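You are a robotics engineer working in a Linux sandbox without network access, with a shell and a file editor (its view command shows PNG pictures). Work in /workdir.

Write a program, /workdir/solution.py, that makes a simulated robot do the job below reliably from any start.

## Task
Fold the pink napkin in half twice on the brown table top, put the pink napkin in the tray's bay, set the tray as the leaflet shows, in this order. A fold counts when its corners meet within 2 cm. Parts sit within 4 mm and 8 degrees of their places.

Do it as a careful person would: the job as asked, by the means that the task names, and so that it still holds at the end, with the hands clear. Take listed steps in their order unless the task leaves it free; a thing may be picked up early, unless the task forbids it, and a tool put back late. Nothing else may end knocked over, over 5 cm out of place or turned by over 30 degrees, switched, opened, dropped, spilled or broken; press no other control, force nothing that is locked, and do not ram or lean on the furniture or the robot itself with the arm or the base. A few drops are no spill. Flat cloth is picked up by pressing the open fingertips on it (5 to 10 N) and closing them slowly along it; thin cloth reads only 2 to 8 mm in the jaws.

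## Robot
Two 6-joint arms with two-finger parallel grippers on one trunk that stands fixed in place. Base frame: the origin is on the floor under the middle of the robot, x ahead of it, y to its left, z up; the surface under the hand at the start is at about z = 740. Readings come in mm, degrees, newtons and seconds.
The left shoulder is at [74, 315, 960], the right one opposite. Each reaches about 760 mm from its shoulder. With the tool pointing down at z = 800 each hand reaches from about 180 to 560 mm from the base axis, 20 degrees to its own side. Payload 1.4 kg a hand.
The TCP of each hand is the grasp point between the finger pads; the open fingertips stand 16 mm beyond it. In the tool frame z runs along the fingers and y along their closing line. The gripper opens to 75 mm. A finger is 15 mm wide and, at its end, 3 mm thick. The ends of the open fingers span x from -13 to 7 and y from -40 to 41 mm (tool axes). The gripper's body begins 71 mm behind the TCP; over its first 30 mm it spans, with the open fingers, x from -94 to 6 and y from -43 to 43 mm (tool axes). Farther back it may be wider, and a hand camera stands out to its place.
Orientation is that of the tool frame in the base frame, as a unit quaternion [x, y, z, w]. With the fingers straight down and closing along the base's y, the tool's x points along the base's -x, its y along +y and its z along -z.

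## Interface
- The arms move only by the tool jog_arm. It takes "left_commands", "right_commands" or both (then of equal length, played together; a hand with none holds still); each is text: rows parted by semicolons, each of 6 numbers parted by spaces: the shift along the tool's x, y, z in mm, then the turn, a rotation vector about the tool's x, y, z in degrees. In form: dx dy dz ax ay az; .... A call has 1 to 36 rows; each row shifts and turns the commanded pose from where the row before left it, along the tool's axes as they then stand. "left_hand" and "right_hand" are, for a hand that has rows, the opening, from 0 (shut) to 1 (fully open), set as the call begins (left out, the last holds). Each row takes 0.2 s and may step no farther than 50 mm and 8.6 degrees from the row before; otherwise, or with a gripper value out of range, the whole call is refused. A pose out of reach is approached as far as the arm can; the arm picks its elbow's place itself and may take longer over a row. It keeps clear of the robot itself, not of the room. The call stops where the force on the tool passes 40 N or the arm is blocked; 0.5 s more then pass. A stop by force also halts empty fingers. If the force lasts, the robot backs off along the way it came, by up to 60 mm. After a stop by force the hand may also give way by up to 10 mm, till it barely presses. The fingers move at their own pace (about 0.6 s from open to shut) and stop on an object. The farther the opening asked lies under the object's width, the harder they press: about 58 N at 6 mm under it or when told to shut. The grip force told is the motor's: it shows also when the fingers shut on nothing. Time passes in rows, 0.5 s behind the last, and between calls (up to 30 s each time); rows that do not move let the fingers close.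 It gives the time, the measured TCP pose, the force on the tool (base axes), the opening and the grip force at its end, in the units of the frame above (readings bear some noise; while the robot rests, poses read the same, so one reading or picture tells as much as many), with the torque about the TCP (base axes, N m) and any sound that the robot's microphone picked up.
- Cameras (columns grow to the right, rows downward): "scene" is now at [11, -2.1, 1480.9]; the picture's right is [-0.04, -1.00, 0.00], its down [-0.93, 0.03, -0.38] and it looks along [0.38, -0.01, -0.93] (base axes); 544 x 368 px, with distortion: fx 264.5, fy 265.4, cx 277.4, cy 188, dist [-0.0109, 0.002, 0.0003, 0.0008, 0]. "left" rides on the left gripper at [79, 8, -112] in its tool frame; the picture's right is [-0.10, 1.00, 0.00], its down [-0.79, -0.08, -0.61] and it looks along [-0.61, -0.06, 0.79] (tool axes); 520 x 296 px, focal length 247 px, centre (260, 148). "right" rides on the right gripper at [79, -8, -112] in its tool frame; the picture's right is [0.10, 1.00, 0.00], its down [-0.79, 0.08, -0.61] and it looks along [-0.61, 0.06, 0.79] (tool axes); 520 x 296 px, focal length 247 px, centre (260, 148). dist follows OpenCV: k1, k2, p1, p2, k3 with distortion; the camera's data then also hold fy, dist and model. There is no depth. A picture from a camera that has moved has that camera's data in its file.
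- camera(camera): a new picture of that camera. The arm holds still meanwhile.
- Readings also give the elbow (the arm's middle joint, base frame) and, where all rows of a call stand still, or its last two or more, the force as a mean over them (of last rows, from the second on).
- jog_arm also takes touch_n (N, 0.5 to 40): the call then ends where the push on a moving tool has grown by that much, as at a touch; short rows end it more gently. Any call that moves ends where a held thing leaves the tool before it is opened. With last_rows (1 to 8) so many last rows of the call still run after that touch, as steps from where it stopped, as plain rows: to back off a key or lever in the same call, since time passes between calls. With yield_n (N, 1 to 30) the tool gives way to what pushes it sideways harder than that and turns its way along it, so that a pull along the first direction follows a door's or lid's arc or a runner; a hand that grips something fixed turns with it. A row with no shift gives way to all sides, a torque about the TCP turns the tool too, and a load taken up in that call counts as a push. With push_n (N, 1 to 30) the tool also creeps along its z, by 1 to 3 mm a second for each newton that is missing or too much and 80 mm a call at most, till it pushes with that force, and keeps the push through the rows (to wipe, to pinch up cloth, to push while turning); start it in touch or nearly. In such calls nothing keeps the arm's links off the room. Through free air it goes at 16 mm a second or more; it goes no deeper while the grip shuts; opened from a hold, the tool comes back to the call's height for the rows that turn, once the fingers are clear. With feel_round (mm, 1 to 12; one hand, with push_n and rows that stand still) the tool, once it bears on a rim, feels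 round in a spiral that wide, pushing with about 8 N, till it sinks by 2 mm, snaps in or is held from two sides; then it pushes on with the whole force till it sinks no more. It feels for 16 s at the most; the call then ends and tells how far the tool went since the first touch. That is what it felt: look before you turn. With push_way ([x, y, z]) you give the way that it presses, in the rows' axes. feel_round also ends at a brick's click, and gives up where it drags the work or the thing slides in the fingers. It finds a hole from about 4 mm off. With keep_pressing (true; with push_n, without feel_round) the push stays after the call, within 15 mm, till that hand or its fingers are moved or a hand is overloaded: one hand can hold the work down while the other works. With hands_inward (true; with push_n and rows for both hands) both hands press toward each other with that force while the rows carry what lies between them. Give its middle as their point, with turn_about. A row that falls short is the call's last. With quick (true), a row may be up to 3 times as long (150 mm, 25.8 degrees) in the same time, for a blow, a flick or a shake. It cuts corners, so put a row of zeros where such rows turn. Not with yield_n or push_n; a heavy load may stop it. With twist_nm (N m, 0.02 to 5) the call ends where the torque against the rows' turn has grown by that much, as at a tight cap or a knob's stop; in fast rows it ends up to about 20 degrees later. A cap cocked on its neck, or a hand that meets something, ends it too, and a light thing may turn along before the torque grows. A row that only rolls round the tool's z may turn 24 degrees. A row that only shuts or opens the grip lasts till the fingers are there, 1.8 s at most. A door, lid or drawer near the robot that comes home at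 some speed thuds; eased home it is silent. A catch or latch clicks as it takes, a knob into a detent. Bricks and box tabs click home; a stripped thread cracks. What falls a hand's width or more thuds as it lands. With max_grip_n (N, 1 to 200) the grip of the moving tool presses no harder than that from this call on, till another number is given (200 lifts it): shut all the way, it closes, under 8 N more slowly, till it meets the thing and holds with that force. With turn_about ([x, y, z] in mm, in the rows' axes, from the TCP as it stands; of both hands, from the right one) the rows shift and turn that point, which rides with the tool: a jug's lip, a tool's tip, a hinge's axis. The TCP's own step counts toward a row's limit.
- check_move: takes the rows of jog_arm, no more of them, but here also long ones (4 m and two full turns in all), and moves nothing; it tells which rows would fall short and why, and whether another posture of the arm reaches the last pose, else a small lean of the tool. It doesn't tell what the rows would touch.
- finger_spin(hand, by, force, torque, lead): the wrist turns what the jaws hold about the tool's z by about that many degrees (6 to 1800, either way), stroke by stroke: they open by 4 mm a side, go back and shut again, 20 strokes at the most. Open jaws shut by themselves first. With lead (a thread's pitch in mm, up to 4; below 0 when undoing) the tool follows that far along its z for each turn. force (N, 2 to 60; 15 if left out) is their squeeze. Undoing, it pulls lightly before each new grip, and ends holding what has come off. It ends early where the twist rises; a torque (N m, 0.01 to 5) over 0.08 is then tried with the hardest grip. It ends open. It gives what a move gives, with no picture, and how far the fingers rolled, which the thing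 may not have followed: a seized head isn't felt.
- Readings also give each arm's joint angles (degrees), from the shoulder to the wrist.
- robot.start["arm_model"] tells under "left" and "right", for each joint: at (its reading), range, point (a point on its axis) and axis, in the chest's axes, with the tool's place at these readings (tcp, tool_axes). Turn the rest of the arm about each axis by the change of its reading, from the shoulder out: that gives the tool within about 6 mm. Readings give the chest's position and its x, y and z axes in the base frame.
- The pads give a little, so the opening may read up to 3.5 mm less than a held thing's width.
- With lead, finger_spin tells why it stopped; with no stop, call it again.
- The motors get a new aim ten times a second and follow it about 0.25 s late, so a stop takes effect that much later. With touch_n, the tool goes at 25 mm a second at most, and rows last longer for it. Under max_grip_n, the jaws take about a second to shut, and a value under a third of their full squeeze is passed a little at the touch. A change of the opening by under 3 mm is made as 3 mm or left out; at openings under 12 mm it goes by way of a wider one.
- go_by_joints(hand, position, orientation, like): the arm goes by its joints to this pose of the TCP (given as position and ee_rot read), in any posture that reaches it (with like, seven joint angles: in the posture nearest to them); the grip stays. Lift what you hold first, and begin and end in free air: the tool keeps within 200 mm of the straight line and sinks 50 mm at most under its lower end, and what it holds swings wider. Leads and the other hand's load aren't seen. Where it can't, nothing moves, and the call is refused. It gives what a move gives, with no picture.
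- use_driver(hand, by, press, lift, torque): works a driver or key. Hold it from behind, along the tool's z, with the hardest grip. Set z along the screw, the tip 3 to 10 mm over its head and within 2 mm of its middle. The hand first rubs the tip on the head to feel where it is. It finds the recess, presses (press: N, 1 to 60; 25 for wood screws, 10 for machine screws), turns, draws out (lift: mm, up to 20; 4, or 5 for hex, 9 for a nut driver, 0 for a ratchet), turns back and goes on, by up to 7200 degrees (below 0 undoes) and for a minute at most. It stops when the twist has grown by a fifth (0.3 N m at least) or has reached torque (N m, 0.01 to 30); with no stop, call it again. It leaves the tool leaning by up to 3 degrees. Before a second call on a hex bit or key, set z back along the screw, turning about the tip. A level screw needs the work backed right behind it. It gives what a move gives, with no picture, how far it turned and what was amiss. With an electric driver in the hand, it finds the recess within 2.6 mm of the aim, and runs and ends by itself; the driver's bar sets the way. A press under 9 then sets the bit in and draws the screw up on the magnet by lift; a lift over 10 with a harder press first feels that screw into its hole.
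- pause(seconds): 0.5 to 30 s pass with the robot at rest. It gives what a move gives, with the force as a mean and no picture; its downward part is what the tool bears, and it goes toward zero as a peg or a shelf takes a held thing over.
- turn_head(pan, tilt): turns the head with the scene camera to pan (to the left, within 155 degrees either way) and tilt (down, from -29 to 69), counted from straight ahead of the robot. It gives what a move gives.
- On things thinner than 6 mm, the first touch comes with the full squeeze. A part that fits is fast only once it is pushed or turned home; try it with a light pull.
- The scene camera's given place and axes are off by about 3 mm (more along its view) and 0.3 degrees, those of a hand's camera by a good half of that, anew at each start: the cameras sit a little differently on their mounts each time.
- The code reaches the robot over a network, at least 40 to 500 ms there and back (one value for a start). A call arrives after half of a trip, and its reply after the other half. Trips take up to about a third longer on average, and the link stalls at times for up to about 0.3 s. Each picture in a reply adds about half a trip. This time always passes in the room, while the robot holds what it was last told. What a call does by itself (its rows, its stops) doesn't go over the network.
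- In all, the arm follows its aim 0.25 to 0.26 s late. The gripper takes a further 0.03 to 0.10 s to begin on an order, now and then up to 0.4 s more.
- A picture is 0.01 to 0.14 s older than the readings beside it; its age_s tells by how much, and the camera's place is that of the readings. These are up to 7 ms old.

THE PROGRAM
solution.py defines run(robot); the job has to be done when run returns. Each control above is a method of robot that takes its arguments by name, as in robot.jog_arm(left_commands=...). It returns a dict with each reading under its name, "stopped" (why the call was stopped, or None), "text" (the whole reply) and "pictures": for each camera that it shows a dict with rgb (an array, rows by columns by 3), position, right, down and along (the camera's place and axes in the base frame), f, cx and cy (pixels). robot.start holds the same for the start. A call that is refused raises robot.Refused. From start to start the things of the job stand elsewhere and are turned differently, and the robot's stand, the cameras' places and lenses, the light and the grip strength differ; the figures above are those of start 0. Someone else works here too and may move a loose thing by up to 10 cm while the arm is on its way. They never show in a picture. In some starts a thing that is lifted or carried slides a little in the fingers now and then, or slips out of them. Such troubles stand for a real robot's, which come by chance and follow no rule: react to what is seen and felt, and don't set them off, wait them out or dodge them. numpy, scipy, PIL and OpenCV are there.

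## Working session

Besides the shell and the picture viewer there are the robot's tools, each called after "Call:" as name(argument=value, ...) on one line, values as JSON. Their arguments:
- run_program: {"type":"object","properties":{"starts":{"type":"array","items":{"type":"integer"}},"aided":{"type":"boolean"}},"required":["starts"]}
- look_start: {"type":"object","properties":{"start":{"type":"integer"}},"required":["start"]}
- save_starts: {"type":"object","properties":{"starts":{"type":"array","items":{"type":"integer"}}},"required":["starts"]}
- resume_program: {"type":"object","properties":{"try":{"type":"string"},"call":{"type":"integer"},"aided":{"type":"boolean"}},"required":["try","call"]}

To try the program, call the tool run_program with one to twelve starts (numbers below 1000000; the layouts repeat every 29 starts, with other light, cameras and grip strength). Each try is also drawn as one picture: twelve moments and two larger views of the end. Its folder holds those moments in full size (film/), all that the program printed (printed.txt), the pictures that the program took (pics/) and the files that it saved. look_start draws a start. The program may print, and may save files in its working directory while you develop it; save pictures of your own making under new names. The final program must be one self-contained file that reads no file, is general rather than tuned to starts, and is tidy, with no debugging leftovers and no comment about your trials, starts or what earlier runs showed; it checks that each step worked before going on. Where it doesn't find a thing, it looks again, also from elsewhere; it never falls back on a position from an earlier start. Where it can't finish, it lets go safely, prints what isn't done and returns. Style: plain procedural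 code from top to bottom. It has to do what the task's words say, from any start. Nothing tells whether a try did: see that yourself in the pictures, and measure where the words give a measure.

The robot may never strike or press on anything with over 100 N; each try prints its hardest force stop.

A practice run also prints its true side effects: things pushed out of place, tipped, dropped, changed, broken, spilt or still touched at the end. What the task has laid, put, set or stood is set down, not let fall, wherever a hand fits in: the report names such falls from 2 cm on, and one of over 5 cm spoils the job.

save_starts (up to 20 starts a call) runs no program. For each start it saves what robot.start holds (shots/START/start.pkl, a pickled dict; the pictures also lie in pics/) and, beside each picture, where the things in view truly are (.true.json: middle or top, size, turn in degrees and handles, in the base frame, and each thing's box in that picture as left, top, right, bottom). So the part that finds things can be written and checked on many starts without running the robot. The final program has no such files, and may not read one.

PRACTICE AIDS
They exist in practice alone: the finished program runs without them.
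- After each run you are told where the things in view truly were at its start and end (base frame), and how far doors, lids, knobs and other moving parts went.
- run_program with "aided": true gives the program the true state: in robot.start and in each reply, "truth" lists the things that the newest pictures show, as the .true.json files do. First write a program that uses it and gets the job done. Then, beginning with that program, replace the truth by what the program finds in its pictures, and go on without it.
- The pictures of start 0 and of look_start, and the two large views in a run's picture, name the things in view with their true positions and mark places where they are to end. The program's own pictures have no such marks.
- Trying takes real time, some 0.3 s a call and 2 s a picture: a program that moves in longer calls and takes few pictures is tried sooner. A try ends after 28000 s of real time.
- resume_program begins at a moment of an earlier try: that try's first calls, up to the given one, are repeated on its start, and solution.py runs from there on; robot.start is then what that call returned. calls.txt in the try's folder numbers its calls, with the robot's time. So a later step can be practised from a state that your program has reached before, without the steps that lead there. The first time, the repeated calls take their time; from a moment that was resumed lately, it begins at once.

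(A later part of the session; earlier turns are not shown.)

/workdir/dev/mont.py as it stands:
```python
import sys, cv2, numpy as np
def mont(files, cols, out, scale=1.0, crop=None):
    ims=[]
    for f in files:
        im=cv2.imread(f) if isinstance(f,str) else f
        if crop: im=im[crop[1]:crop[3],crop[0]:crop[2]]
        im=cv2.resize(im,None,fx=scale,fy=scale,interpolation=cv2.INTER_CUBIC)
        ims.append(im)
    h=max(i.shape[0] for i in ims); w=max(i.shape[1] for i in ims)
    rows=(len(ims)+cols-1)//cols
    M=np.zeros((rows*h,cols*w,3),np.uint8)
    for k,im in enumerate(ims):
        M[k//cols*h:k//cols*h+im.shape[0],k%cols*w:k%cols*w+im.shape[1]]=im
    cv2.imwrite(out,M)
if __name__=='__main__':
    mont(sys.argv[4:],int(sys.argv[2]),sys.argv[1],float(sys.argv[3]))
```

```bash
cd /workdir/dev; cat src/34_find.py src/40_napkin.py
```

```text
# ---------------------------------------------------------------- table, leaflet and tray

def cells(low, high, size):
    """The middles of a grid on the table, indexed by x and y."""
    x, y = np.meshgrid(*(np.arange(a, b + 0.01, size) for a, b in zip(low, high)), indexing='ij')
    return np.dstack([x, y, np.full_like(x, TABLE)])


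def match_shape(view, image, height, shape, yaws):
    """The level pose at which the image is highest within a shape and lowest around it."""
    grid, patch = cells((100, -750), (1060, 750), 4), cells((-280, -280), (280, 280), 4)
    photo = sample(image, project(view, grid + height * UP), float(np.median(image)))
    found = []
    for yaw in yaws:
        inside, outside = shape(*np.moveaxis(carried(turn(Z, -yaw), patch)[..., :2], -1, 0))
        score = cv2.filter2D(photo, -1, inside / inside.sum() - outside / outside.sum())
        score = score[40:-40, 40:-100]
        found.append((score.max(), yaw, grid[40:-40, 40:-100].reshape(-1, 3)[score.argmax()]))
    score, yaw, point = max(found, key=lambda entry: entry[0])
    return shift(point) @ turn(Z, yaw), score


def leaflet_shape(x, y):
    """The white foot of the leaflet, whose frame lies in the middle of its front edge."""
    inside = (x > 0) & (x < 70) & (abs(y) < 205) & ((x < 20) | (abs(y) > 170))
    return inside, ((x < 0) & (x > -20) & (abs(y) < 210)) | ((x > 0) & (x < 70) & (abs(abs(y) - 255) < 25))


def tray_shape(x, y):
    beyond = np.maximum(abs(x) - TRAY_HALF[0], abs(y) - TRAY_HALF[1])
    hole = np.any([np.hypot(x - HOLE_X, y - at) < radius for at, radius in HOLES.values()], 0)
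    return (beyond < 0) & ((beyond > -30) | (x > RAIL_FRONT)) & ~hole, ((beyond > 8) & (beyond < 32)) | hole


def rail_edges():
    """Points on the edges of the rail's top in the tray's frame, and the way into the wood."""
    around, across, along = level(np.arange(0, 360, 7.5)), np.linspace(-125, 125, 50), np.linspace(70, 135, 16)
    edges = [([HOLE_X, at, 0] + radius * around, around) for at, radius in HOLES.values()]
    edges += [(np.c_[0 * across + x, across, 0 * across], [way, 0, 0])
              for x, way in ((RAIL_FRONT, 1), (TRAY_HALF[0], -1))]
    edges += [(np.c_[along, 0 * along + side * TRAY_HALF[1], 0 * along], [0, -side, 0]) for side in (1, -1)]
    return (np.vstack([points for points, _ in edges]) + RAIL_TOP * UP,
            np.vstack([np.broadcast_to(way, points.shape) for points, way in edges]))


def picture_normals(view, points, ways, tangents):
    """Unit vectors in the picture across an edge, toward the side that ways points to."""
    pixels = project(view, points)
    across = unit(project(view, points + 0.3 * tangents) - pixels)[..., ::-1] * [1, -1]
    return across * np.sign((across * (project(view, points + 0.3 * ways) - pixels)).sum(-1, keepdims=True))


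def fit_tray(view, pose, blocked=None):
    """Refine the tray's pose by the edges of its rail. Also gives how many edge points agree."""
    points, ways = rail_edges()
    image = cv2.GaussianBlur(100 * np.log(view.rgb[..., :2].mean(-1) + 10), (0, 0), 0.7)
    spread, change = np.array([8, 8, 3, 0.7, 0.7, 3]), np.zeros(6)
    pivot = shift([HOLE_X, 0, RAIL_TOP])
    scale = view.focal[0] / norm(place_of(pose @ pivot) - place_of(view.pose))

    def moved(step):
        return pose @ pivot @ step_pose(step) @ inv(pivot)

    for reach in np.maximum(np.array([10, 7, 4, 2.5, 1.5]) * scale, 1.5):
        now = moved(change)
        spots, inward = carried(now, points), ways @ now[:3, :3].T
        normals = picture_normals(view, spots, inward, np.cross(inward, UP))
        found, steep = find_edges(view, image, project(view, spots), normals, reach, blocked)
        good = steep > 2.5

        def misses(step):
            return ((project(view, carried(moved(step), points)) - found) * normals).sum(1)[good]

        change = least_squares(lambda step: soften(np.r_[misses(step), step / spread], reach / 5, 6), change).x
    return moved(change), int((abs(misses(change)) < 0.6).sum())


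def levelled(pose):
    return shift([*place_of(pose)[:2], TABLE]) @ turn(Z, heading(pose[:3, 0]))


def find_fittings(view):
    """Table, leaflet and tray in a picture of the head camera."""
    red, blue, bright = np.moveaxis(tints(view), -1, 0)
    grid = cells((150, -400), (450, 400), 4)
    warmth = np.median(np.minimum(sample(red, project(view, grid)), 0.25), 1)
    WORLD.table_front = grid[2 + (warmth[4:] - warmth[:-4]).argmax(), 0, 0]
    WORLD.leaflet, white = match_shape(view, bright - 2 * abs(red), 0, leaflet_shape, range(-24, 25, 3))
    yellow = np.maximum(red / 2 - blue, np.median((red / 2 - blue)[80:180, 140:400]))
    tray, oak = match_shape(view, yellow + 0.1 * bright, 24, tray_shape, range(-24, 25, 3))
    tray, agree = fit_tray(view, tray)
    WORLD.tray = levelled(tray)
    dbg('fittings', WORLD.table_front, 'leaf', pose_step(WORLD.leaflet)[[0, 1, 5]], '%.2f' % white, 'tray', pose_step(WORLD.tray)[[0, 1, 5]], '%.2f' % oak, agree)  # DEV
    return agree > 100


# ---------------------------------------------------------------- the napkin

NAPKIN = 324.0
PINCH_WIDTH = 50.0
# Where the hands take the strip, from the right end of its crease: (across, along).
CREASE_HOLD, CORNER_HOLD = np.array([16.0, 36, 0]), np.array([126.0, 20, 0])


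def flat_pose(point, yaw):
    return shift([point[0], point[1], TABLE]) @ turn(Z, yaw)


def napkin_outline():
    view = look('scene')
    return on_plane(view, napkin_edge(view), TABLE + 2)


def edge_at(points, axis, way, low=-999, high=999):
    """Where an outline ends along an axis, going this way, between two values of the other axis."""
    reach = way * points[(points[:, 1 - axis] > low) & (points[:, 1 - axis] < high), axis]
    return way * np.median(reach[reach > np.percentile(reach, 97) - 14]) if len(reach) > 3 else np.nan


def napkin_frame(outline):
    """The level pose in the middle of the near edge, with the napkin's depth and width."""
    frame = flat_pose(outline.mean(0), (cv2.minAreaRect(outline[:, :2].astype(np.float32))[2] + 45) % 90 - 45)
    for _ in range(2):
        local = carried(inv(frame), outline)
        right, left = (edge_at(local, Y, way) for way in (-1, 1))
        inner = (right + left) / 2
        nears = edge_at(local, X, -1, right, inner), edge_at(local, X, -1, inner, left)
        skew = np.degrees(2 * (nears[0] - nears[1]) / (left - right))
        frame = frame @ shift([np.mean(nears), inner, 0]) @ turn(Z, skew)
    return frame, edge_at(carried(inv(frame), outline), X, 1), left - right


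def tip_pose(point, yaw, pitch):
    """The tool pose whose fingertips touch down at this point."""
    pose = tool_pose(point, yaw, pitch)
    lean = (UP @ pose[..., :3, :3])[..., :1]
    return pose @ shift(np.array([1.5, 0, 0]) - FINGERTIP + np.clip(lean / 0.1, -1, 1) * [7.5, 0, 0])


def leaning(pose, toward, angle):
    """The pose with the hand leant over toward a heading, about its fingertips."""
    tip = shift(place_of(pose @ shift(FINGERTIP))) @ turn(Z, toward)
    return tip @ turn(Y, angle) @ inv(tip) @ pose


def eased(hand, path):
    """The path with the hand leant toward its shoulder wherever the joints need that."""
    tilts, back = np.arange(0, 56, 4), bearing(hand, place_of(path)) + 180
    slack = np.minimum(leeway(hand, leaning(path, back, tilts[:, None])), 8)
    need = gaussian_filter1d(maximum_filter1d(tilts[slack.argmax(0)], 7).astype(float), 1.3)
    return leaning(path, back, need)


def room_for_both(paths, width=12):
    return min(clearance(hand, paths[hand][::2], width, table=20, other=paths[OTHER[hand]][::2]).min()
               for hand in SIDE)


def room_on_table(frame, low, high):
    """How far a patch keeps from the table's front edge and from all that stands on the table."""
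    points = carried(frame, np.array(list(product(*np.linspace(low, high, 12).T, [8]))))
    gaps = [points[:, 0] - WORLD.table_front, gap_to_fittings(points)]
    return np.min(gaps + [gap_to_thing(thing, points) for thing in WORLD.things])


def approach(hand, pose, width, height=25):
    open_to(hand, width)
    if not travel(hand, raised(pose, height), within=1.5):
        raise GiveUp('the %s hand finds no way to the napkin' % hand)


def lift_off(hands, height=22):
    for hand in hands:
        ARM[hand].push = np.zeros(3)
    follow({hand: line(tool(hand), raised(tool(hand), height), count=5) for hand in hands}, free=False)
    for hand in hands:
        renew_aim(hand)


def pinch(grips, force=7):
    """Press the open fingertips on the cloth and close them along it."""
    follow({hand: line(tool(hand), raised(grip, 8), count=4) for hand, grip in grips.items()})
    follow({hand: line(raised(grip, 8), raised(grip, -2), count=4) for hand, grip in grips.items()}, free=False)
    for hand in grips:
        ARM[hand].push = -force * UP
    follow({hand: [raised(grip, -2)] for hand, grip in grips.items()}, free=False)
    jog({hand: np.zeros((14, 6)) for hand in grips}, push_n=force, **{hand + '_hand': 0.0 for hand in grips})
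    lift_off(grips, 12)


def holds_cloth(hand):
    return 1.0 < ARM[hand].width < 14


def line_across(outline, row):
    """The level pose in the middle of the line this far from the near edge, and the line's length."""
    near, _, width = napkin_frame(outline)
    local, ends = carried(inv(near), outline), []
    for side in (1, -1):
        x = edge_at(local, X, -1, *sorted(side * (width / 2 - np.array([14, 50])))) + row
        ends.append([x, edge_at(local, Y, side, x - 25, x + 25), 0])
    left, right = carried(near, np.array(ends))
    return flat_pose((left + right) / 2, heading(left - right) - 90), norm(left - right)


def lay_paths(start, end, width, hang, way, lean, pitches):
    """Paths that lift the napkin by a line across it and lay it down again, this line leading."""
    paths = {}
    for (hand, side), pitch in zip(SIDE.items(), pitches):
        grip = tip_pose([0, side * (width / 2 - 11), 1], -90 * side, pitch)
        held = leaning(shift([0, side * max(2, 160 - width / 2), 0]) @ grip, 180, lean)
        keys = [start @ raised(grip, 12), start @ shift([(way > 0) * 80, 0, hang + 45]) @ held]
        keys += [end @ shift([-way * back, 0, height]) @ held for back, height
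                 in ((hang + TAUT + 10, hang + 45), (hang + TAUT - 5, hang + 10), (TAUT, 14), (0, 7))]
        counts = int(hang / 12), 10, 6, int(hang / 9), 6
        paths[hand] = np.concatenate([[start @ grip]] + [line(*leg, count=count) for *leg, count
                                                         in zip(keys, keys[1:], counts)])
        paths[hand][1:] = eased(hand, paths[hand][1:])
    return paths


def plan_lay(start, ends, width, hang, way, leans):
    """The paths to the first of these ends that leave the hands room."""
    choices = []
    for hand, side in SIDE.items():
        pitches = np.array([0, 10, 20, 30, -6, -14, -25, -35])
        grips = start @ tip_pose(np.tile([0, side * (width / 2 - 11), 1.0], (8, 1)), -90 * side, pitches)
        room = clearance(hand, grips, PINCH_WIDTH, table=20, other=parking_pose(OTHER[hand]))
        choices.append(pitches[(room > 7) & (leeway(hand, grips) > 4)])
    pairs = sorted(product(choices[0], choices[1][:2]), key=norm)
    for end, lean, pitches in product(ends[:8], leans, pairs):
        paths = lay_paths(start, end, width, hang, way, lean, pitches)
        if room_for_both(paths) > 7:
            dbg('lay', pose_step(end)[[0, 1, 5]], np.array(pitches), lean)  # DEV
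            return paths
    return None


def lift_and_lay(paths, width, draw_off):
    for hand, path in paths.items():
        approach(hand, path[0], width)
    pinch({hand: path[0] for hand, path in paths.items()})
    r4('pinched')  # DEV
    assert all(holds_cloth(hand) for hand in SIDE)
    n = len(paths['left']); k = n - (6 + (27 if n > 60 else 15))  # DEV
    follow({hand: path[1:k - 6] for hand, path in paths.items()}); r4('hang')  # DEV
    follow({hand: path[k - 6:-6] for hand, path in paths.items()}); r4('down')  # DEV
    follow({hand: path[-6:] for hand, path in paths.items()})
    r4('laid')  # DEV
    jog({hand: np.zeros((3, 6)) for hand in SIDE}, left_hand=16 / JAWS, right_hand=16 / JAWS)
    follow({hand: lines([path[-1], shift(draw_off) @ path[-1], shift(draw_off + 45 * UP) @ path[-1]], 8)
            for hand, path in paths.items()})
    for hand in SIDE:
        park(hand)
    r4('free')  # DEV


def places_to_lay(near, goal_x, low, high, rate):
    """Level poses in line with the napkin whose patch has room, the best rated first."""
    ends = [near @ shift([goal_x - near[0, 3] + x, y, 0]) @ turn(Z, yaw)
            for x, y, yaw in product(range(-40, 81, 20), range(-8, 25, 8), (0, -heading(near[:3, 0])))]
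    rooms = np.array([room_on_table(end, low, high) for end in ends])
    rated = [(rate(end) + min(room, 15), end) for end, room in zip(ends, rooms) if room > -2]
    return [end for _, end in sorted(rated, key=lambda entry: -entry[0])]


def turn_napkin_over():
    """Its corners nest best when the folds are made from its other side."""
    start, width = line_across(napkin_outline(), NAPKIN / 6)
    hang = NAPKIN * 5 / 6 - PINCH_WIDTH / 2
    goal_x = max(WORLD.table_front + 22 + hang, 520)
    dbg('line', pose_step(start)[[0, 1, 5]], width)  # DEV
    ends = places_to_lay(start, goal_x, (-hang - 5, -width / 2), (22, width / 2),
                         lambda end: -0.2 * abs(end[0, 3] - goal_x))
    lift_and_lay(plan_lay(start, ends, width, hang, 1, (0, 15, 30)), PINCH_WIDTH, np.array([FLIPOFF, 0, 3]))


def first_fold():
    outline = napkin_outline()
    start, width = line_across(outline, NAPKIN / 2)
    dbg('line', pose_step(start)[[0, 1, 5]], width, 'depth', napkin_frame(outline)[1])  # DEV
    hang = (NAPKIN - PINCH_WIDTH) / 2
    ends = places_to_lay(start, 380, (-14, -width / 2), (NAPKIN / 2, width / 2),
                         lambda end: min(hold_room(end @ shift([-10, -width / 2, 0])), 14) - 0.1 * abs(end[0, 3] - 385))
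    lift_and_lay(plan_lay(start, ends, width, hang, -1, (30, 15)), PINCH_WIDTH, np.array([-30, 0, 3]))


def scoop_pose(point, yaw, lean, width, swing=0):
    """The hand on its side, with its lower fingertip at this point."""
    pose = tool_pose(point, yaw, lean, 90) @ turn(Y, swing) @ shift([1.5, width / 2, -16])
    return raised(pose, point[2] - carried(pose, finger_points(width, -1))[:, 2].min())


def hold_poses(strip):
    """Where the left hand scoops the crease, and where the right one goes under the end and stops."""
    return (strip @ scoop_pose(CREASE_HOLD, YN, LN, 30),
            strip @ scoop_pose([ENTER, CORNER_HOLD[1] + NLEFT * 0.7, 0], 102, 40, 50, -15),
            strip @ scoop_pose(CORNER_HOLD, 102, 40, 50, -15))


def hold_room(strip):
    crease, entry, corner = hold_poses(strip)
    left = np.array([shift(-30 * strip[:3, 0]) @ crease, crease])
    right = np.array([shift(-30 * strip[:3, 1] + 8 * UP) @ entry, corner])
    return min(clearance(hand, poses, 40, table=20, other=parking_pose(OTHER[hand])).min()
               for hand, poses in zip(SIDE, (left, right)))


def feel_table(hand, pose):
    """Touch down at a pose on the table. Gives how much higher the table seems there."""
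    follow({hand: line(tool(hand), raised(pose, -10), count=8)}, free=False)
    return carried(tool(hand), finger_points(ARM[hand].width, -1))[:, 2].min() - TABLE


def slide_to(hand, goal):
    """Slide a fingertip along the table, making up for what friction holds it back."""
    follow({hand: line(tool(hand), goal, 5)}, free=False)
    aim = goal
    for _ in range(3):
        miss = np.minimum(place_of(goal - tool(hand)), [99, 99, 0])
        if norm(miss) > 2:
            aim = shift(0.7 * miss) @ aim
            follow({hand: [aim]}, free=False)


def clamp(hand, pose, width):
    """Bring the upper finger down on what lies on the lower one."""
    end = pose @ shift([0, 6 - width / 2, 0])
    follow({hand: line(pose, end, count=3)}, free=False, **{hand + '_hand': 12 / JAWS})
    open_to(hand, 0, 4)
    return holds_cloth(hand)


def scoop(hand, pose, width, run_up):
    """Slide the lower finger under a crease and take it."""
    start = shift(-run_up) @ pose
    approach(hand, start, width, 18)
    pose = raised(pose, feel_table(hand, start))
    slide_to(hand, pose)
    return clamp(hand, raised(pose, 3), width)


def take_strip_end():
    """The left hand lifts the crease, so that the right one gets under both layers of the end."""
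    outline = napkin_outline()
    near, _, width = napkin_frame(outline)
    local = carried(inv(near), outline)
    end = edge_at(local, Y, -1, 40, 140)
    strip = near @ shift([edge_at(local, X, -1, end + 15, end + 60) - 4, end, 0])
    across, along = strip[:3, 0], strip[:3, 1]
    crease, entry, corner = hold_poses(strip)
    dbg('strip', pose_step(strip)[[0, 1, 5]], 'A', carried(inv(strip), C()[1:3]).ravel(), 'room', hold_room(strip))  # DEV
    assert scoop('left', crease, 30, 30 * across)
    r4('crease')  # DEV
    held = tool('left')
    glide('left', shift(LIFT * UP + NLEFT * along + NFAR * across) @ leaning(held, heading(along), TILT), 8)
    start = shift(-32 * along + 8 * UP) @ entry
    approach('right', start, 50)
    follow({'right': lines([tool('right'), start, raised(entry, 3)], 7)})
    height = feel_table('right', entry) + 2
    glide('right', raised(entry, height), 6)
    r4('in')  # DEV
    follow({'right': line(tool('right'), raised(corner, height), count=16),
            'left': line(tool('left'), raised(held, 4), count=16)})
    assert clamp('right', raised(corner, height), 50)
    r4('corner')  # DEV
    return strip


def fingertips(hand):
    return place_of(tool(hand) @ shift(FINGERTIP - [1.5, 0, 0]))


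def carry_paths(strip, goals):
    """Arcs over the strip's middle. The left hand rolls, as when turning a page."""
    angles = np.linspace(0, np.pi, 37)[1:]
    shares, paths = 0.35 * (1 - np.cos(angles)) + 0.3 * angles / np.pi, {}
    for hand, goal in goals.items():
        start = fingertips(hand)
        height = ARC * norm(goal - start) / 2 - 20
        points = start + np.outer(shares, goal - start) + np.outer(height * np.sin(angles), UP)
        yaw = heading(strip[:3, 0])
        if hand == 'left':
            turned = np.clip((angles / np.pi - 0.05) / 0.8, 0, 1)
            poses = tool_pose(points, yaw + YN + (YEND - YN) * turned, LN + 15 * np.sin(angles), 90 + (ROLL - 90) * turned)
        else:
            poses = tool_pose(points, yaw + 102, 40 - 25 * shares, 90) @ turn(Y, -15)
        paths[hand] = eased(hand, poses @ shift([1.5, 0, 0] - FINGERTIP))
    return paths


def second_fold(strip):
    across, along = strip[:3, 0], strip[:3, 1]
    pull = -PULL * along + 35 * UP
    follow({hand: lines([tool(hand), raised(tool(hand), 25), shift(pull) @ tool(hand)], 7) for hand in SIDE})
    r4('pulled')  # DEV
    local = carried(inv(strip), napkin_outline())
    end = edge_at(local, Y, 1, 60, 150) - 4
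    side = edge_at(local, X, 1, end - 70, end - 10) - NAPKIN / 2
    dbg('end', side, end, 'true', carried(inv(strip), C()[[0, 3]]).mean(0) - [162, 0, 0], 'tips', carried(inv(strip), np.array([fingertips(h) for h in SIDE]))[:, :2].ravel())  # DEV
    goals = carried(strip, np.array([[side + CREASE_HOLD[0], end - CREASE_HOLD[1] - NSHORT, 26],
                                     [side + CORNER_HOLD[0] + 5, end - CORNER_HOLD[1] - FSHORT, 12]]))
    paths = carry_paths(strip, dict(zip(SIDE, goals)))
    dbg('carry room', room_for_both(paths, 2))  # DEV
    follow({hand: path[:20] for hand, path in paths.items()})
    r4('apex')  # DEV
    follow({hand: path[20:] for hand, path in paths.items()})
    look('right');r4('landed')  # DEV
    jog({hand: np.zeros((3, 6)) for hand in SIDE}, left_hand=14 / JAWS, right_hand=14 / JAWS)
    ways = {'left': [-32 * across + 8 * UP, -36 * across + 50 * UP], 'right': [SWEEP * along + 14 * UP, SWEEP * along + 55 * UP]}
    follow({hand: lines([path[-1]] + [shift(by) @ path[-1] for by in ways[hand]], 6) for hand, path in paths.items()})
    r4('open')  # DEV
    for hand in SIDE:
        park(hand)
    r4('folded')  # DEV


def drag_path(grip, goal):
    """Low over the tray's wall, so that the napkin trails flat behind its crease."""
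    by = place_of(goal - grip) * [1, 1, 0]
    keys = [grip, shift(DRAGH * UP + 30 * unit(by)) @ grip, shift(DRAGH * UP - 50 * unit(by)) @ raised(goal, -TRAY_FLOOR), goal]
    return eased('right', lines(keys, 9))


def put_napkin_in_bay():
    outline = napkin_outline()
    frame = flat_pose(outline.mean(0), heading(WORLD.tray[:3, 0]))
    local = carried(inv(frame), outline)
    near, far = (edge_at(local, X, way) for way in (-1, 1))
    crease = frame @ shift([(near + far) / 2, edge_at(local, Y, -1, near + 50, far - 50), 0])
    dbg('quarter', place_of(crease), far - near, edge_at(local, Y, 1) - edge_at(local, Y, -1))  # DEV
    anchor = crease @ tip_pose([0, 95, 0], -90, 25)
    approach('left', anchor, 0, 40)
    follow({'left': line(tool('left'), raised(anchor, 4), 6)}, free=False)
    ARM['left'].push = -3 * UP
    follow({'left': [raised(anchor, 4)]}, free=False)
    r4('anchored')  # DEV
    grip = crease @ scoop_pose([0, 20, 0], 90, 40, 50)
    held = scoop('right', grip, 50, 36 * crease[:3, 1])
    look('right');r4('scooped')  # DEV
    lift_off(['left'], 50)
    assert held
    goal = WORLD.tray @ shift([-35, -85, TRAY_FLOOR + 3]) @ inv(crease) @ grip @ shift([0, -19, 0])
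    path = drag_path(tool('right'), goal)
    follow({'right': path[:len(path) // 2]})
    look('right');r4('half')  # DEV
    follow({'right': path[len(path) // 2:]})
    look('right');r4('there')  # DEV
    open_to('right', 16)
    away = -crease[:3, 1]
    follow({'right': lines([path[-1], shift(24 * away + 8 * UP) @ path[-1], shift(30 * away + 60 * UP) @ path[-1]], 6)})
    for hand in SIDE:
        park(hand)
    r4('in bay')  # DEV
```

```bash
cd /workdir/dev; cat devwrap.py; echo ------; cat x25.py; echo ------; cat x27.py; echo -----; cat exp.sh see.sh build.sh; echo ----; cat ortho.py t.py off.py
```

```text
# ================= DEV
import pickle, time, copy, traceback
np.set_printoptions(precision=1,suppress=True,linewidth=170)
LOG=[];TRUTH={}
class Proxy:
    def __init__(s,r):
        s.r=r;s.start=r.start;s.Refused=r.Refused;s.n=0;s.note('start',{},dict(r.start))
    def note(s,name,kw,r):
        r={k:v for k,v in r.items()}
        if 'clock' in r: s.last=r
        for t in r.get('truth') or []:
            k=t['name'].split()[-1];c=t.get('centre',t.get('top'))
            if k=='flute':
                ks=[q for q in ('flute','flute2') if q in TRUTH]
                d=[norm(np.subtract(TRUTH[q]['centre'],c)) for q in ks]
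                k=ks[int(np.argmin(d))] if d and (min(d)<60 or len(d)==2) else ('flute2' if d else 'flute')
            TRUTH[k]=t
        LOG.append((name,kw,r,copy.deepcopy(ARM)))
    def __getattr__(s,name):
        def f(**kw):
            s.n+=1
            try: r=getattr(s.r,name)(**kw)
            except s.Refused as e:
                s.n-=1;LOG.append((name,kw,{'refused':str(e)},None));dbg('REFUSED',name,str(e)[:150]);raise
            s.note(name,kw,r)
            if r.get('stopped'): dbg('STOPPED',r['stopped'],{k:v for k,v in kw.items() if 'comm' not in k})
            return r
        return f
DBG=[]
def dbg(*a):
    DBG.append('#%d t%.0f '%(WORLD.robot.n,WORLD.robot.last['clock'])+' '.join(('%.1f'%x if isinstance(x,float) else str(x)) for x in a))
def checkpoint(tag):
    w={k:v for k,v in vars(WORLD).items() if k!='robot'}
    pickle.dump((WORLD.robot.n,ARM,w,TRUTH),open('ck_%s.pkl'%tag,'wb'));dbg('CHECKPOINT',tag)
def truth_world():
    WORLD.things=[]
    for k,t in TRUTH.items():
        kind=k.rstrip('2');c=np.array(t.get('centre',t.get('top')))
        if kind in PROFILE:
            WORLD.things.append(Record(kind=kind,pose=shift(c)@turn(Z,t['yaw'])@turn(Y,t['tilt'])@shift([0,0,-height_of(kind)/2])))
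        if kind=='tray': WORLD.tray=shift([*c[:2],TABLE])@turn(Z,t['yaw']+90)
        if kind=='leaflet': WORLD.leaflet=shift([*c[:2],TABLE])@turn(Z,t['yaw']+90)@shift([-96,0,0])
_run=globals().get('run')
def run(robot):
    WORLD.robot=Proxy(robot)
    try: (globals().get('body') or _run)(WORLD.robot)
    except Exception: dbg('EXC',*[l.strip()[:110] for l in traceback.format_exc().split('\n') if l.strip() and not set(l.strip())<=set('~^')][-3:])
    finally:
        pickle.dump(LOG,open('log.pkl','wb'));open('dbg.txt','w').write('\n'.join(DBG)+'\n')
LAYOUT={(603,378):0,(278,215):1,(583,229):2,(562,297):3,(503,307):4,(424,164):5,(528,261):6,(493,328):7,(749,272):8,(621,155):9,(356,279):10,(326,409):11,(502,239):12,(342,347):13,(661,153):14,(300,249):15,(758,259):16,(437,183):17,(525,255):18,(363,192):19,(657,259):20,(432,391):21,(733,363):22,(296,235):23,(618,318):24,(591,390):25,(444,197):26,(335,436):27,(672,304):28}
def layout():
    c=TRUTH['bottle']['centre'][:2];return LAYOUT[min(LAYOUT,key=lambda k:norm(np.subtract(k,c)))]
def nap(tag=''):
    t=TRUTH['napkin'];c=np.array(t['own_corners']);dbg(tag,'NAP',c.astype(int).tolist(),'top',t['top_z'],'open',t['lies_open']);return c
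def prologue(robot,survey=True):
    start_arms(robot.start)
    rise_from_start()
    take_readings(robot.turn_head(pan=0,tilt=60))
    v=look('scene');truth_world();find_fittings(v)
    outline=on_plane(v,napkin_edge(v),TABLE+1.5)
    calibrate('left',outline)
    ty=WORLD.tray[1,3];tx=WORLD.tray[0,3]
    for tg,p in (([tx-80,ty+680,780],-10),([tx+170,ty+680,780],0)):
        if survey: peek('left',np.array(tg),0,p,0,400)
    park('left')
    calibrate('right',outline)
    park('right')
    checkpoint('cal')
def restore():
    import base64
    st=WORLD.robot.start;cks=[pickle.loads(base64.b64decode(c)) for c in CK]
    n,arm,w,t=min(cks,key=lambda c:sum(norm(place_of(chain(h,c[1][h].joints)[-1])-st[h+'_position']) for h in SIDE) if 'left_position' in st else 0)
    for a in arm.values():
        if not hasattr(a,'push'): a.push=np.zeros(3)
    ARM.update(arm);vars(WORLD).update(w);TRUTH.update(t);WORLD.robot.n=n
def gaps(tag=''):
    T=nap(tag);d=norm(T[:,None,:2]-T[None,:,:2],axis=-1);dbg('GAPS',d[np.triu_indices(4,1)].round())
def C(): return np.array(TRUTH['napkin']['own_corners'])
def r4(tag):
    c=C();r=c-c[0];d=norm(c[:,None]-c[None],axis=-1)
    s=('c3',r[3].astype(int),'c1',r[1].astype(int),'c2-c1',(c[2]-c[1]).astype(int)) if d.max()>100 else ('x',r[:,0].astype(int),'y',r[:,1].astype(int),'z',r[:,2].astype(int),'MAX',d.max())
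    dbg(tag,'c0',c[0].astype(int),*s,'top',TRUTH['napkin']['top_z']-740,[ARM[h].width for h in SIDE])
------
YN,LN,ENTER,LIFT,NLEFT,NFAR,TILT,ARC,YEND,ROLL,PULL,NSHORT,FSHORT,SWEEP,DRAGH,TAUT,FLIPOFF=-20,40,55,42,12,10,30,0.85,-12,-75,75,4,6,15,36,40,12
def body(robot):
    if START<0: prologue(robot,False)
    else: restore()
    truth_world();WORLD.table_front=WORLD.tray[0,3]-180
    if START<1: turn_napkin_over();checkpoint('flip')
    if START<2: first_fold();checkpoint('fold1')
    if STOP<3: return look('scene')
    if START<3: WORLD.strip=take_strip_end();checkpoint('held')
    if START<4: second_fold(WORLD.strip);checkpoint('fold2')
    put_napkin_in_bay();look('scene')
------
YN,LN,ENTER,LIFT,NLEFT,NFAR,TILT,ARC,YEND,ROLL,PULL,NSHORT,FSHORT,SWEEP,DRAGH,TAUT,FLIPOFF=-20,40,55,42,12,10,30,0.85,-12,-75,75,4,6,15,36,40,12
def o():
    c=C();return '(%d,%d,%d|%d,%d,%d)'%(*(c[3]-c[0]),*(c[2]-c[1]))
def body(robot):
    restore();truth_world()
    start,width=line_across(napkin_outline(),162);hang=137
    end=flat_pose([380,start[1,3]+10],0)
    G={h:tip_pose([0,s*(width/2-11),1],-90*s,0) for h,s in SIDE.items()}
    for h in SIDE: approach(h,start@G[h],50)
    pinch({h:start@G[h] for h in SIDE});r4('pinched')
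    def go(keys,lean,pace=9):
        P={h:eased(h,lines([tool(h)]+[end@shift([b,2*s,z])@leaning(G[h],180,lean) for b,z in keys],pace)) for h,s in SIDE.items()}
        follow(P)
    V={'old':([(162,152)],[(80,80)],[(0,7)]),
       'trail':([(225,180),(215,125)],[(140,115)],[(10,14),(0,7)]),
       'flat':([(225,180),(220,155)],[(130,95)],[(0,7)]),
       'short':([(175,180),(172,135)],[(130,120)],[(0,7)])}
    for k in ('trail','old','flat','short','trail','old','flat','short'):
        a,b,c=V[k]
        go([(100,185),(a[0][0],185)],30,14);s=[o()]
        for keys in (a,b,c):
            go(keys,30);s.append(o())
            if keys is b and WORLD.robot.n<92: look('left')
        dbg(k,*s,TRUTH['napkin']['top_z']-740)
-----
#!/bin/bash
# exp.sh "ck glob" script "python lines"
cd /workdir/dev; echo "$3" > params.py; CK="$1" ./build.sh dev $2 params.py
#!/bin/bash
# see.sh N cols scale count : dbg of the last N runs, montage of their last pictures
cd /workdir/runs; R=$(ls -d * | tail -$1); F=
for r in $R; do echo "== $r"; cat $r/dbg.txt; tail -5 $r/printed.txt | grep -v "^$"; [ -n "$4" ] && F="$F $(ls $r/pics/*.png | tail -$4)"; done
[ -n "$4" ] && python3 ../dev/mont.py ../dev/m.png $2 $3 $F
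exit 0
#!/bin/bash
# build.sh            -> final
# [CK="glob of checkpoints"] build.sh dev [exp]  -> with the logging wrapper (and an experiment)
cd /workdir/dev
cat src/*.py > lib.py
if [ "$1" = dev ]; then shift
  { cat lib.py; echo "CK=["; if [ -n "$CK" ]; then (cd ../runs; for f in $CK; do echo "'$(base64 -w0 $f)',"; done); fi; echo "]"; cat devwrap.py "$@"; } > ../solution.py
else grep -v '# DEV$' lib.py > ../solution.py; fi
python3 -m py_compile ../solution.py
----
from off import *
import os
R=sorted(os.listdir('/workdir/runs'))[-int(sys.argv[1]):];cols=[]
for r in R:
    V=views(r,'scene');ims=[]
    for k in sys.argv[2:]:
      try:
        v=V[int(k)];c=on_plane(v,napkin_edge(v),742).mean(0);g=cells(c[:2]-190,c[:2]+190,1.4)[::-1,::-1]
        ims.append(np.clip((sample(v.rgb,project(v,g))[...,::-1]-60)*1.3,0,255).astype(np.uint8)[:270,:270])
      except Exception: ims.append(np.zeros((270,270,3),np.uint8))
    cols.append(np.vstack(ims))
cv2.imwrite('m.png',np.hstack(cols))
from off import *
exec(open('x25.py').read().split('def body')[0],L.__dict__)
for s in [int(a) for a in sys.argv[1:]] or range(29):
    nap=world_from_shot(s);WORLD.things=[t for t in WORLD.things if t.kind!='rose'];t0=time.time()
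    o=np.concatenate([np.linspace(a,b,60) for a,b in zip(nap,np.roll(nap,-1,0))]);L.napkin_outline=lambda:o
    out=[];L.dbg=lambda *a: out.append(a[1:]) if a[0]=='lay' else 0;P=[]
    L.lift_and_lay=lambda p,w,d:P.append(p)
    turn_napkin_over()
    if P[0]:
        e=flat_pose(out[0][0],out[0][0][2]);nap=carried(e,np.array([[-250,162,0],[-250,-162,0],[20,-162,0],[20,162,0.]]));o=np.concatenate([np.linspace(a,b,60) for a,b in zip(nap,np.roll(nap,-1,0))])
        try: first_fold();e=flat_pose(out[1][0],out[1][0][2]);out.append(hold_room(e@shift([-10,-162,0])).round())
        except (TypeError,IndexError): out.append('FAIL')
    print(s,str(out).replace('array','').replace('np.int64','').replace('np.float64','').replace(' ',''),'%.1f'%(time.time()-t0))
import sys; sys.path.insert(0,'/workdir/dev')
import lib as L, numpy as np, pickle, cv2, json, copy, time
from lib import *
from mont import mont
from lg import shot, get
np.set_printoptions(precision=1,suppress=True,linewidth=170)
L.dbg=lambda *a: print(*[('%.1f'%x if isinstance(x,float) else x) for x in a])
class One:
    def __init__(s,r): s.r=r
    def camera(s,camera): return s.r
def load(run): return pickle.load(open(f'/workdir/runs/{run}/log.pkl','rb'))
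def views(run,cam=None):
    o=[]
    for i,(name,kw,r,arm) in enumerate(load(run)):
        if name=='camera' and (cam is None or kw['camera']==cam):
            ARM.update(arm);WORLD.robot=One(r);v=look(kw['camera']);v.n=i;v.truth=r.get('truth');v.arm=arm;o.append(v)
    return o
def shotview(s,cam='scene'):
    d,th=shot(s);start_arms(d);WORLD.robot=One(d);return look(cam),th
def bgr(v,k=1): return cv2.resize(v.rgb[...,::-1].astype(np.uint8),None,fx=k,fy=k,interpolation=cv2.INTER_CUBIC)
def dots(im,px,k=1,c=(0,255,0),r=1):
    for p in np.reshape(px,(-1,2)):
        if abs(p).max()<5000: cv2.circle(im,tuple(((p+.5)*k-.5).round().astype(int).tolist()),r,c,-1)
    return im
def world_from_shot(s):
    "truth world of a saved start; hands parked"
    d,th=shot(s);start_arms(d)
    for h in SIDE: ARM[h].joints=joints_for(h,parking_pose(h))
    WORLD.things=[];nap=None
    for t in th:
        kind=t['name'].split()[-1];c=np.array(t.get('centre',t.get('top')))
        if kind in PROFILE: WORLD.things.append(Record(kind=kind,pose=shift(c)@turn(Z,t['yaw'])@turn(Y,t['tilt'])@shift([0,0,-height_of(kind)/2])))
        if kind=='tray': WORLD.tray=shift([*c[:2],TABLE])@turn(Z,t['yaw']+90)
        if kind=='napkin': nap=np.array(t['own_corners'])
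    lf=[t for t in th if t['name']=='leaflet']
    WORLD.leaflet=shift([*lf[0]['centre'][:2],TABLE])@turn(Z,lf[0]['yaw']+90)@shift([-96,0,0]) if lf else shift([nap[:,0].max()+25,nap[:,1].mean(),TABLE])
    WORLD.table_front=WORLD.tray[0,3]-180
    return nap
```

```bash
cd /workdir; ls; ls runs | tail -30; nproc; free -g | head -2; cat shots/0/pics/*scene*.true.json | head -c 3000
```

```text
__pycache__
dev
pics
runs
shots
solution.py
start0
039_start21
040_start20
041_start21
042_start20
043_start20
044_start20
045_start20
046_start21
047_start20
048_start21
049_start21
050_start21
051_start21
052_start21
053_start21
054_start21
055_start12
055_start15
055_start19
055_start2
055_start20
055_start21
055_start5
055_start7
056_start21
057_start12
057_start19
057_start2
057_start20
058_start2
2
               total        used        free      shared  buff/cache   available
Mem:               3           0           3           0           0           3
{"time_s": 0.0, "things": [{"name": "pink napkin", "centre": [425.0, 104.0, 740.0], "corners": [[584.0, 265.0, 741.0], [260.0, 274.0, 741.0], [258.0, -50.0, 741.0], [581.0, -59.0, 742.0]], "top_z": 742.0, "own_corners": [[260.0, 274.0, 741.0], [258.0, -50.0, 741.0], [581.0, -59.0, 742.0], [584.0, 265.0, 741.0]], "lies_open": 1.0, "box": [180, 114, 290, 208]}, {"name": "brown table top", "top": [590.0, 100.0, 740.0], "size": [1280.0, 740.0], "yaw": -90.0}, {"name": "tray's bay", "top": [365.0, -225.0, 748.0], "size": [250.0, 196.0], "yaw": -90.0}, {"name": "toasting flute", "centre": [416.0, 327.0, 799.0], "size": [47.0, 45.0, 118.0], "yaw": -170.0, "tilt": 0, "foot_top_z": [740.0, 858.0], "box": [145, 135, 174, 167]}, {"name": "copper bottle sleeve", "centre": [311.0, 423.0, 762.0], "size": [61.0, 61.0, 44.0], "yaw": -159.0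, "tilt": 0, "foot_top_z": [740.0, 784.0], "box": [114, 179, 142, 203]}, {"name": "slim vase", "centre": [288.0, 340.0, 782.0], "size": [32.0, 32.0, 84.0], "yaw": -84.0, "tilt": 0, "foot_top_z": [740.0, 824.0], "box": [143, 186, 164, 206]}, {"name": "toasting flute", "centre": [604.0, 490.0, 799.0], "size": [47.0, 45.0, 118.0], "yaw": 100.0, "tilt": 0, "foot_top_z": [740.0, 858.0], "box": [100, 85, 133, 120]}, {"name": "small sparkling wine bottle", "centre": [603.0, 378.0, 832.0], "size": [52.0, 52.0, 184.0], "yaw": 172.0, "tilt": 0, "foot_top_z": [740.0, 924.0], "box": [128, 69, 167, 121]}, {"name": "silk rose", "centre": [280.0, 249.0, 750.0], "size": [34.0, 34.0, 116.0], "yaw": 36.0, "tilt": 83, "foot_top_z": [720.0, 779.0], "box": [171, 186, 206, 212]}, {"name": "rose block", "centre": [410.0, 485.0, 761.0], "size": [56.0, 56.0, 43.0], "yaw": -90.0, "tilt": 0, "foot_top_z": [740.0, 783.0], "box": [99, 151, 128, 174]}, {"name": "oak toast tray", "centre": [400.0, -225.0, 754.0], "size": [264.0, 280.0, 28.0], "yaw": -90.0, "tilt": 0, "foot_top_z": [740.0, 768.0], "box": [300, 118, 395, 204]}]}
```

View /workdir/start0/pics/000_scene.png

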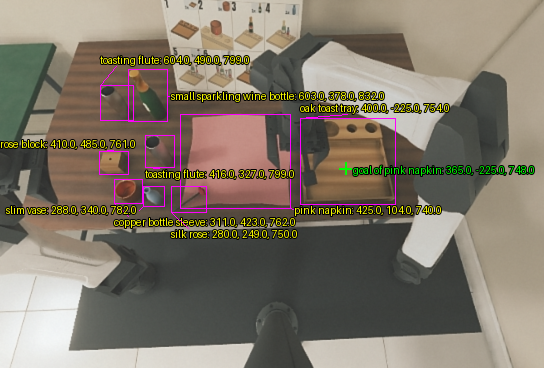

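```bash
cd /workdir/runs; cat 057_start20/dbg.txt 057_start2/dbg.txt 055_start20/dbg.txt; ls 055_start20 | head -30; cat 055_start20/printed.txt | tail
```

```text
#5 t8 fittings 190.0 leaf [680. -70.  -3.] 0.64 tray [ 452.9 -277.7   -0. ] 0.20 273
#19 t36 cal left 6 [-0.5 -0.5  0.9 -1.8 -0.5  4.  -4.  -0.7  1.3 -2.1  1.1  0.2] miss 0.40
#35 t72 cal right 7 [-0.2 -0.6  1.5  0.3 -0.4 -2.1  7.7 -3.  -1.5 -5.6 -0.6  6.1] miss 0.56
#37 t79 CHECKPOINT cal
#38 t79 line [398.3  43.8   1.8] 318.2
#38 t79 lay [536.9  48.2   0. ] [0 0] 0
#50 t113 pinched c0 [367 211 741] c3 [273 -13   0] c1 [  -6 -320    0] c2-c1 [274 -16   1] top 27.0 [2.3, 1.4]
#51 t120 hang c0 [ 246  216 1002] c3 [   3  -15 -222] c1 [ -24 -308  -11] c2-c1 [  -1  -28 -200] top 309.0 [2.2, 1.4]
#52 t128 down c0 [471 217 741] c3 [-224  -20   -3] c1 [ -18 -319    2] c2-c1 [-197  -24   -2] top 27.0 [2.2, 1.4]
#53 t130 laid c0 [505 218 742] c3 [-222  -20   -1] c1 [ -14 -318    3] c2-c1 [-196  -25   -4] top 22.0 [2.3, 1.4]
#59 t147 free c0 [504 216 741] c3 [-221  -23    0] c1 [  -7 -319    1] c2-c1 [-196  -27   -1] top 18.0 [16.3, 15.5]
#59 t147 CHECKPOINT flip
#60 t147 line [454.1  34.7   3.7] 321.3 depth 269.2
#60 t147 lay [378.6  54.    0. ] [0 0] 30
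#72 t180 pinched c0 [488 217 741] c3 [-181  -22    0] c1 [ -11 -319    1] c2-c1 [-158  -26   -1] top 31.0 [2.3, 2.2]
#73 t185 hang c0 [581 228 782] c3 [-20  -8  -4] c1 [  -2 -317    4] c2-c1 [-13 -14  -9] top 195.0 [2.3, 2.2]
#74 t190 down c0 [558 229 741] c3 [-32 -11   0] c1 [   2 -313    1] c2-c1 [  0 -13   1] top 31.0 [2.3, 2.2]
#75 t192 laid c0 [521 225 741] c3 [-32 -11   0] c1 [   2 -314    1] c2-c1 [  0 -12   1] top 20.0 [2.3, 2.2]
#81 t211 free c0 [521 225 741] c3 [-32 -11   0] c1 [   2 -314    1] c2-c1 [  0 -12   1] top 18.0 [16.3, 16.1]
#81 t211 CHECKPOINT fold1
#5 t7 fittings 186.0 leaf [760. -90.  -9.] 0.63 tray [ 450.4 -373.1   -0. ] 0.19 307
#19 t33 cal left 7 [-0.3 -0.5  1.4 -0.3  0.4  1.7  1.8  1.7  0.4 -4.6 -0.   1.9] miss 0.45
#35 t66 cal right 7 [ 0.5 -1.   2.   3.   0.3  0.2 21.  -0.1 -1.5 -4.5  0.9  3.4] miss 0.39
#37 t73 CHECKPOINT cal
#38 t73 line [348.6 -42.4   0.5] 317.2
#38 t73 lay [537.  -40.7   0.5] [0 0] 0
#51 t106 pinched c0 [306 120 741] c3 [284  -2   0] c1 [   5 -323    0] c2-c1 [283  -2   1] top 25.0 [1.9, 2.2]
#52 t112 hang c0 [223 115 989] c3 [   7  -24 -191] c1 [   7 -311   -1] c2-c1 [  17   -3 -192] top 312.0 [1.9, 2.2]
#53 t120 down c0 [458 122 741] c3 [-186   -5    0] c1 [  -4 -322    1] c2-c1 [-184   -6   -1] top 30.0 [1.9, 2.2]
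#54 t122 laid c0 [492 120 741] c3 [-188   -5    0] c1 [  -2 -323    1] c2-c1 [-189   -4   -1] top 23.0 [1.9, 2.2]
#60 t139 free c0 [489 117 741] c3 [-185   -2    0] c1 [   0 -321    1] c2-c1 [-188   -3   -1] top 16.0 [15.8, 16.2]
#60 t139 CHECKPOINT flip
#61 t139 line [463.7 -48.7   0.2] 320.2 depth 254.0
#61 t139 lay [379.9 -32.9   0.2] [-6  0] 30
#76 t177 pinched c0 [472 116 752] c3 [-142   -1  -11] c1 [  -2 -319   -5] c2-c1 [-145   -6   -6] top 24.0 [2.2, 2.2]
#77 t182 hang c0 [576 137 785] c3 [-2 -8 -5] c1 [   8 -321   -5] c2-c1 [-26  -8  -4] top 195.0 [2.2, 2.2]
#78 t187 down c0 [555 138 741] c3 [-27 -10   0] c1 [  11 -319    0] c2-c1 [-30  -7   0] top 24.0 [2.2, 2.2]
#79 t189 laid c0 [519 137 741] c3 [-27 -10   0] c1 [   7 -320    0] c2-c1 [-30  -6   0] top 19.0 [2.2, 2.2]
#85 t207 free c0 [519 137 741] c3 [-27 -10   0] c1 [   7 -320    0] c2-c1 [-30  -6   0] top 15.0 [16.1, 16.2]
#85 t207 CHECKPOINT fold1
#5 t8 fittings 190.0 leaf [680. -70.  -3.] 0.64 tray [ 452.9 -277.1   -0.6] 0.20 276
#19 t36 cal left 6 [-0.6 -0.3  0.7 -1.7 -0.4  3.9 -4.8 -2.4  1.9 -2.1  1.4 -0.3] miss 0.39
#35 t72 cal right 7 [-0.3 -0.6  1.5  0.3 -0.4 -2.1  6.6 -3.1 -1.9 -5.1 -0.7  4.6] miss 0.60
#37 t80 CHECKPOINT cal
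#38 t80 lay [563.9  40.7  -0. ] [0 0] 0
#50 t110 pinched c0 [368 201 763] c3 [273  13 -22] c1 [   2 -284  -22] c2-c1 [282 -26   2] top 26.0 [1.7, 1.4]
#52 t126 laid c0 [553 209 757] c3 [-227   18  -16] c1 [  -4 -285  -16] c2-c1 [-252  -18    0] top 25.0 [1.7, 1.4]
#58 t143 free c0 [534 207 742] c3 [-209   20   -1] c1 [  13 -282   -1] c2-c1 [-250  -19    0] top 19.0 [15.7, 15.5]
#58 t143 CHECKPOINT flip
#59 t143 flat [307.   59.   -3.2] 276.7 312.2
#59 t143 lay [381.2  78.9  -3.2] [0 0] 30
#73 t175 pinched c0 [500 210 750] c3 [-156   15   -9] c1 [  34 -294   -1] c2-c1 [-216  -13   -8] top 28.0 [1.4, 1.9]
#75 t186 laid c0 [513 245 742] c3 [-46 -13  -1] c1 [   0 -308   12] c2-c1 [-27 -19 -13] top 22.0 [1.4, 1.9]
#81 t204 free c0 [514 246 742] c3 [-47 -13  -1] c1 [  -2 -308   12] c2-c1 [-27 -19 -13] top 24.0 [15.5, 15.8]
#81 t204 CHECKPOINT fold1
#82 t204 strip [354.3 -71.4  -6. ] A [155.8  25.8  14.  131.    4.1   1. ] room 16.8
#92 t223 STOPPED stopped in row 4 (left hand): the force on the tool passed its limit at 40 N (the readings are from after the stop); the commanded pose is now the measured one {}
#97 t230 crease c0 [514 246 742] c3 [-47 -13  -1] c1 [  -2 -309   11] c2-c1 [-26 -17 -12] top 24.0 [1.9, 15.8]
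#106 t250 in c0 [513 245 742] c3 [-47 -13  -1] c1 [  -4 -308   11] c2-c1 [-30 -18 -12] top 67.0 [1.9, 49.9]
#109 t257 corner c0 [513 245 742] c3 [-47 -13  -1] c1 [  -3 -301   22] c2-c1 [ -4 -16 -11] top 28.0 [1.9, 2.0]
#109 t257 CHECKPOINT held
#110 t261 pulled c0 [488 170 742] c3 [-45 -15  -1] c1 [  15 -301   55] c2-c1 [ -7 -17 -12] top 60.0 [1.9, 2.0]
#111 t261 end -32.9 177.1 true [-75.7 244.2   1.5] tips [ 26.6 -40.6 124.6 -48.9]
#111 t261 carry room 11.6
#112 t266 apex c0 [495 154 742] c3 [-48  -5  -1] c1 [  -4 -160  102] c2-c1 [  8 -14   1] top 125.0 [1.8, 2.0]
#114 t270 landed c0 [494 156 742] c3 [-48  -5  -1] c1 [ -4 -81  22] c2-c1 [ 5 -9  8] top 37.0 [1.9, 2.0]
#116 t276 open c0 [494 158 742] x [  0  -6   4 -48] y [  0 -56 -64  -6] z [ 0  3 13 -1] MAX 79.1 top 34.0 [13.9, 14.0]
#120 t287 folded c0 [494 158 742] x [  0  -6   4 -48] y [  0 -56 -64  -6] z [ 0  3 13 -1] MAX 79.1 top 34.0 [13.9, 14.0]
#120 t287 CHECKPOINT fold2
#121 t287 quarter [414.2 -19.8 740. ] 156.8 178.7
#131 t305 anchored c0 [494 158 742] x [  0  -6   4 -48] y [  0 -56 -64  -6] z [ 0  3 13 -1] MAX 79.1 top 33.0 [0.0, 14.0]
#147 t333 scooped c0 [494 158 742] x [  0  -7  -6 -48] y [  0 -57 -67  -6] z [ 0  1 14 -1] MAX 75.6 top 32.0 [0.0, 3.6]
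#151 t341 half c0 [485   4 741] x [  0   1   6 -48] y [  0 -65 -81  -9] z [ 0  2 19  0] MAX 92.0 top 70.0 [0.0, 2.4]
#153 t347 there c0 [ 483 -164  750] c3 [-48  -1  -1] c1 [  2 -64   4] c2-c1 [ 12 -28  10] top 44.0 [0.0, 2.5]
#159 t364 in bay c0 [ 483 -164  750] c3 [-48  -1  -1] c1 [  2 -63   4] c2-c1 [ 14 -30   9] top 33.0 [0.0, 16.6]
calls.txt
ck_cal.pkl
ck_flip.pkl
ck_fold1.pkl
ck_fold2.pkl
ck_held.pkl
dbg.txt
film
film.png
log.pkl
pics
printed.txt
solution.py
```

```bash
cd /workdir/dev; sed -i "s/r4('pinched')$/r4('pinched');assert all(holds_cloth(h) for h in SIDE)/" x27.py; ./exp.sh "057_start20/ck_flip.pkl" x27.py "A=1"
```

```text
(no output)
```

Call:
resume_program(try="057_start20", call=59, aided=true)

```text
start 20: the program ran to its end; ended at 304 s after 53 calls; force stops 0; side effects: toast napkin is still touched; picture: runs/059_start20/film.png
truly, at the start (base frame, mm): pink napkin middle [507.0, 47.0, 740.0], its own corners [[335.0, 209.0, 741.0], [347.0, -114.0, 741.0], [669.0, -108.0, 742.0], [659.0, 214.0, 741.0]], 100% lying open; brown table top top [640.0, 50.0, 740.0], turned -90.0 degrees; tray's bay top [415.0, -275.0, 748.0], turned -90.0 degrees; toasting flute middle [548.0, 333.0, 799.0], turned 32.0 degrees; copper bottle sleeve middle [320.0, 359.0, 762.0], turned 152.0 degrees; slim vase middle [305.0, 267.0, 782.0], turned 170.0 degrees; toasting flute middle [582.0, 415.0, 799.0], turned -24.0 degrees; small sparkling wine bottle middle [657.0, 259.0, 832.0], turned 19.0 degrees; silk rose middle [396.0, 414.0, 749.0], turned 11.0 degrees; rose block middle [460.0, 435.0, 761.0], turned -90.0 degrees; oak toast tray middle [450.0, -275.0, 754.0], turned -90.0 degrees
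truly, at the end (base frame, mm): pink napkin middle [449.0, 52.0, 742.0], its own corners [[525.0, 221.0, 742.0], [526.0, -97.0, 742.0], [523.0, -108.0, 742.0], [521.0, 212.0, 741.0]], 51% lying open; brown table top top [640.0, 50.0, 740.0], turned -90.0 degrees; toasting flute middle [548.0, 333.0, 799.0], turned 32.0 degrees; copper bottle sleeve middle [320.0, 359.0, 762.0], turned 152.0 degrees; slim vase middle [305.0, 267.0, 782.0], turned 170.0 degrees; toasting flute middle [582.0, 415.0, 799.0], turned -24.0 degrees; small sparkling wine bottle middle [657.0, 259.0, 832.0], turned 19.0 degrees; oak toast tray middle [450.0, -275.0, 754.0], turned -90.0 degrees; leaflet middle [770.0, -62.0, 873.0], turned -93.0 degrees
```

```bash
cd /workdir/dev; ./see.sh 1 2 1 4
```

```text
== 059_start20
#77 t185 pinched c0 [491 215 741] c3 [-184  -20    0] c1 [ -15 -318    1] c2-c1 [-158  -25   -1] top 25.0 [2.3, 2.3]
#82 t201 trail (-13,-9,-4|-24,-12,-8) (-30,-7,0|-20,-12,0) (-7,-7,0|-4,-12,1) (-4,-8,-1|-2,-12,0) 22.0
#87 t215 old (-16,-8,-3|-13,-13,-7) (-7,-9,-5|-23,-14,-8) (-12,-8,-1|-9,-12,0) (-4,-10,-1|-3,-12,0) 21.0
#92 t230 flat (-25,-9,-4|-14,-13,-7) (-15,-8,-5|-14,-13,-7) (-3,-9,-1|-6,-12,0) (-3,-9,-1|-2,-12,0) 21.0
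#96 t245 short (-25,-9,-4|-12,-13,-7) (-19,-9,0|-24,-13,0) (-13,-9,0|-15,-12,0) (-3,-9,-1|-3,-13,0) 21.0
#100 t261 trail (-22,-7,-5|-12,-13,-7) (-15,-10,0|-19,-11,0) (-6,-8,0|-6,-12,1) (-3,-8,-1|-2,-12,0) 22.0
#104 t274 old (-19,-8,-4|-14,-13,-7) (-12,-9,-4|-12,-12,-7) (-10,-7,-1|-4,-11,0) (-4,-9,-1|-2,-11,0) 20.0
#108 t290 flat (-21,-7,-4|-16,-13,-7) (-7,-10,-3|-15,-13,-7) (-2,-9,-1|-4,-12,0) (-2,-9,-1|-2,-12,0) 21.0
#112 t304 short (-25,-8,-3|-19,-13,-7) (-21,-10,0|-26,-13,0) (-16,-9,0|-16,-12,0) (-3,-9,-1|-3,-11,0) 20.0
```

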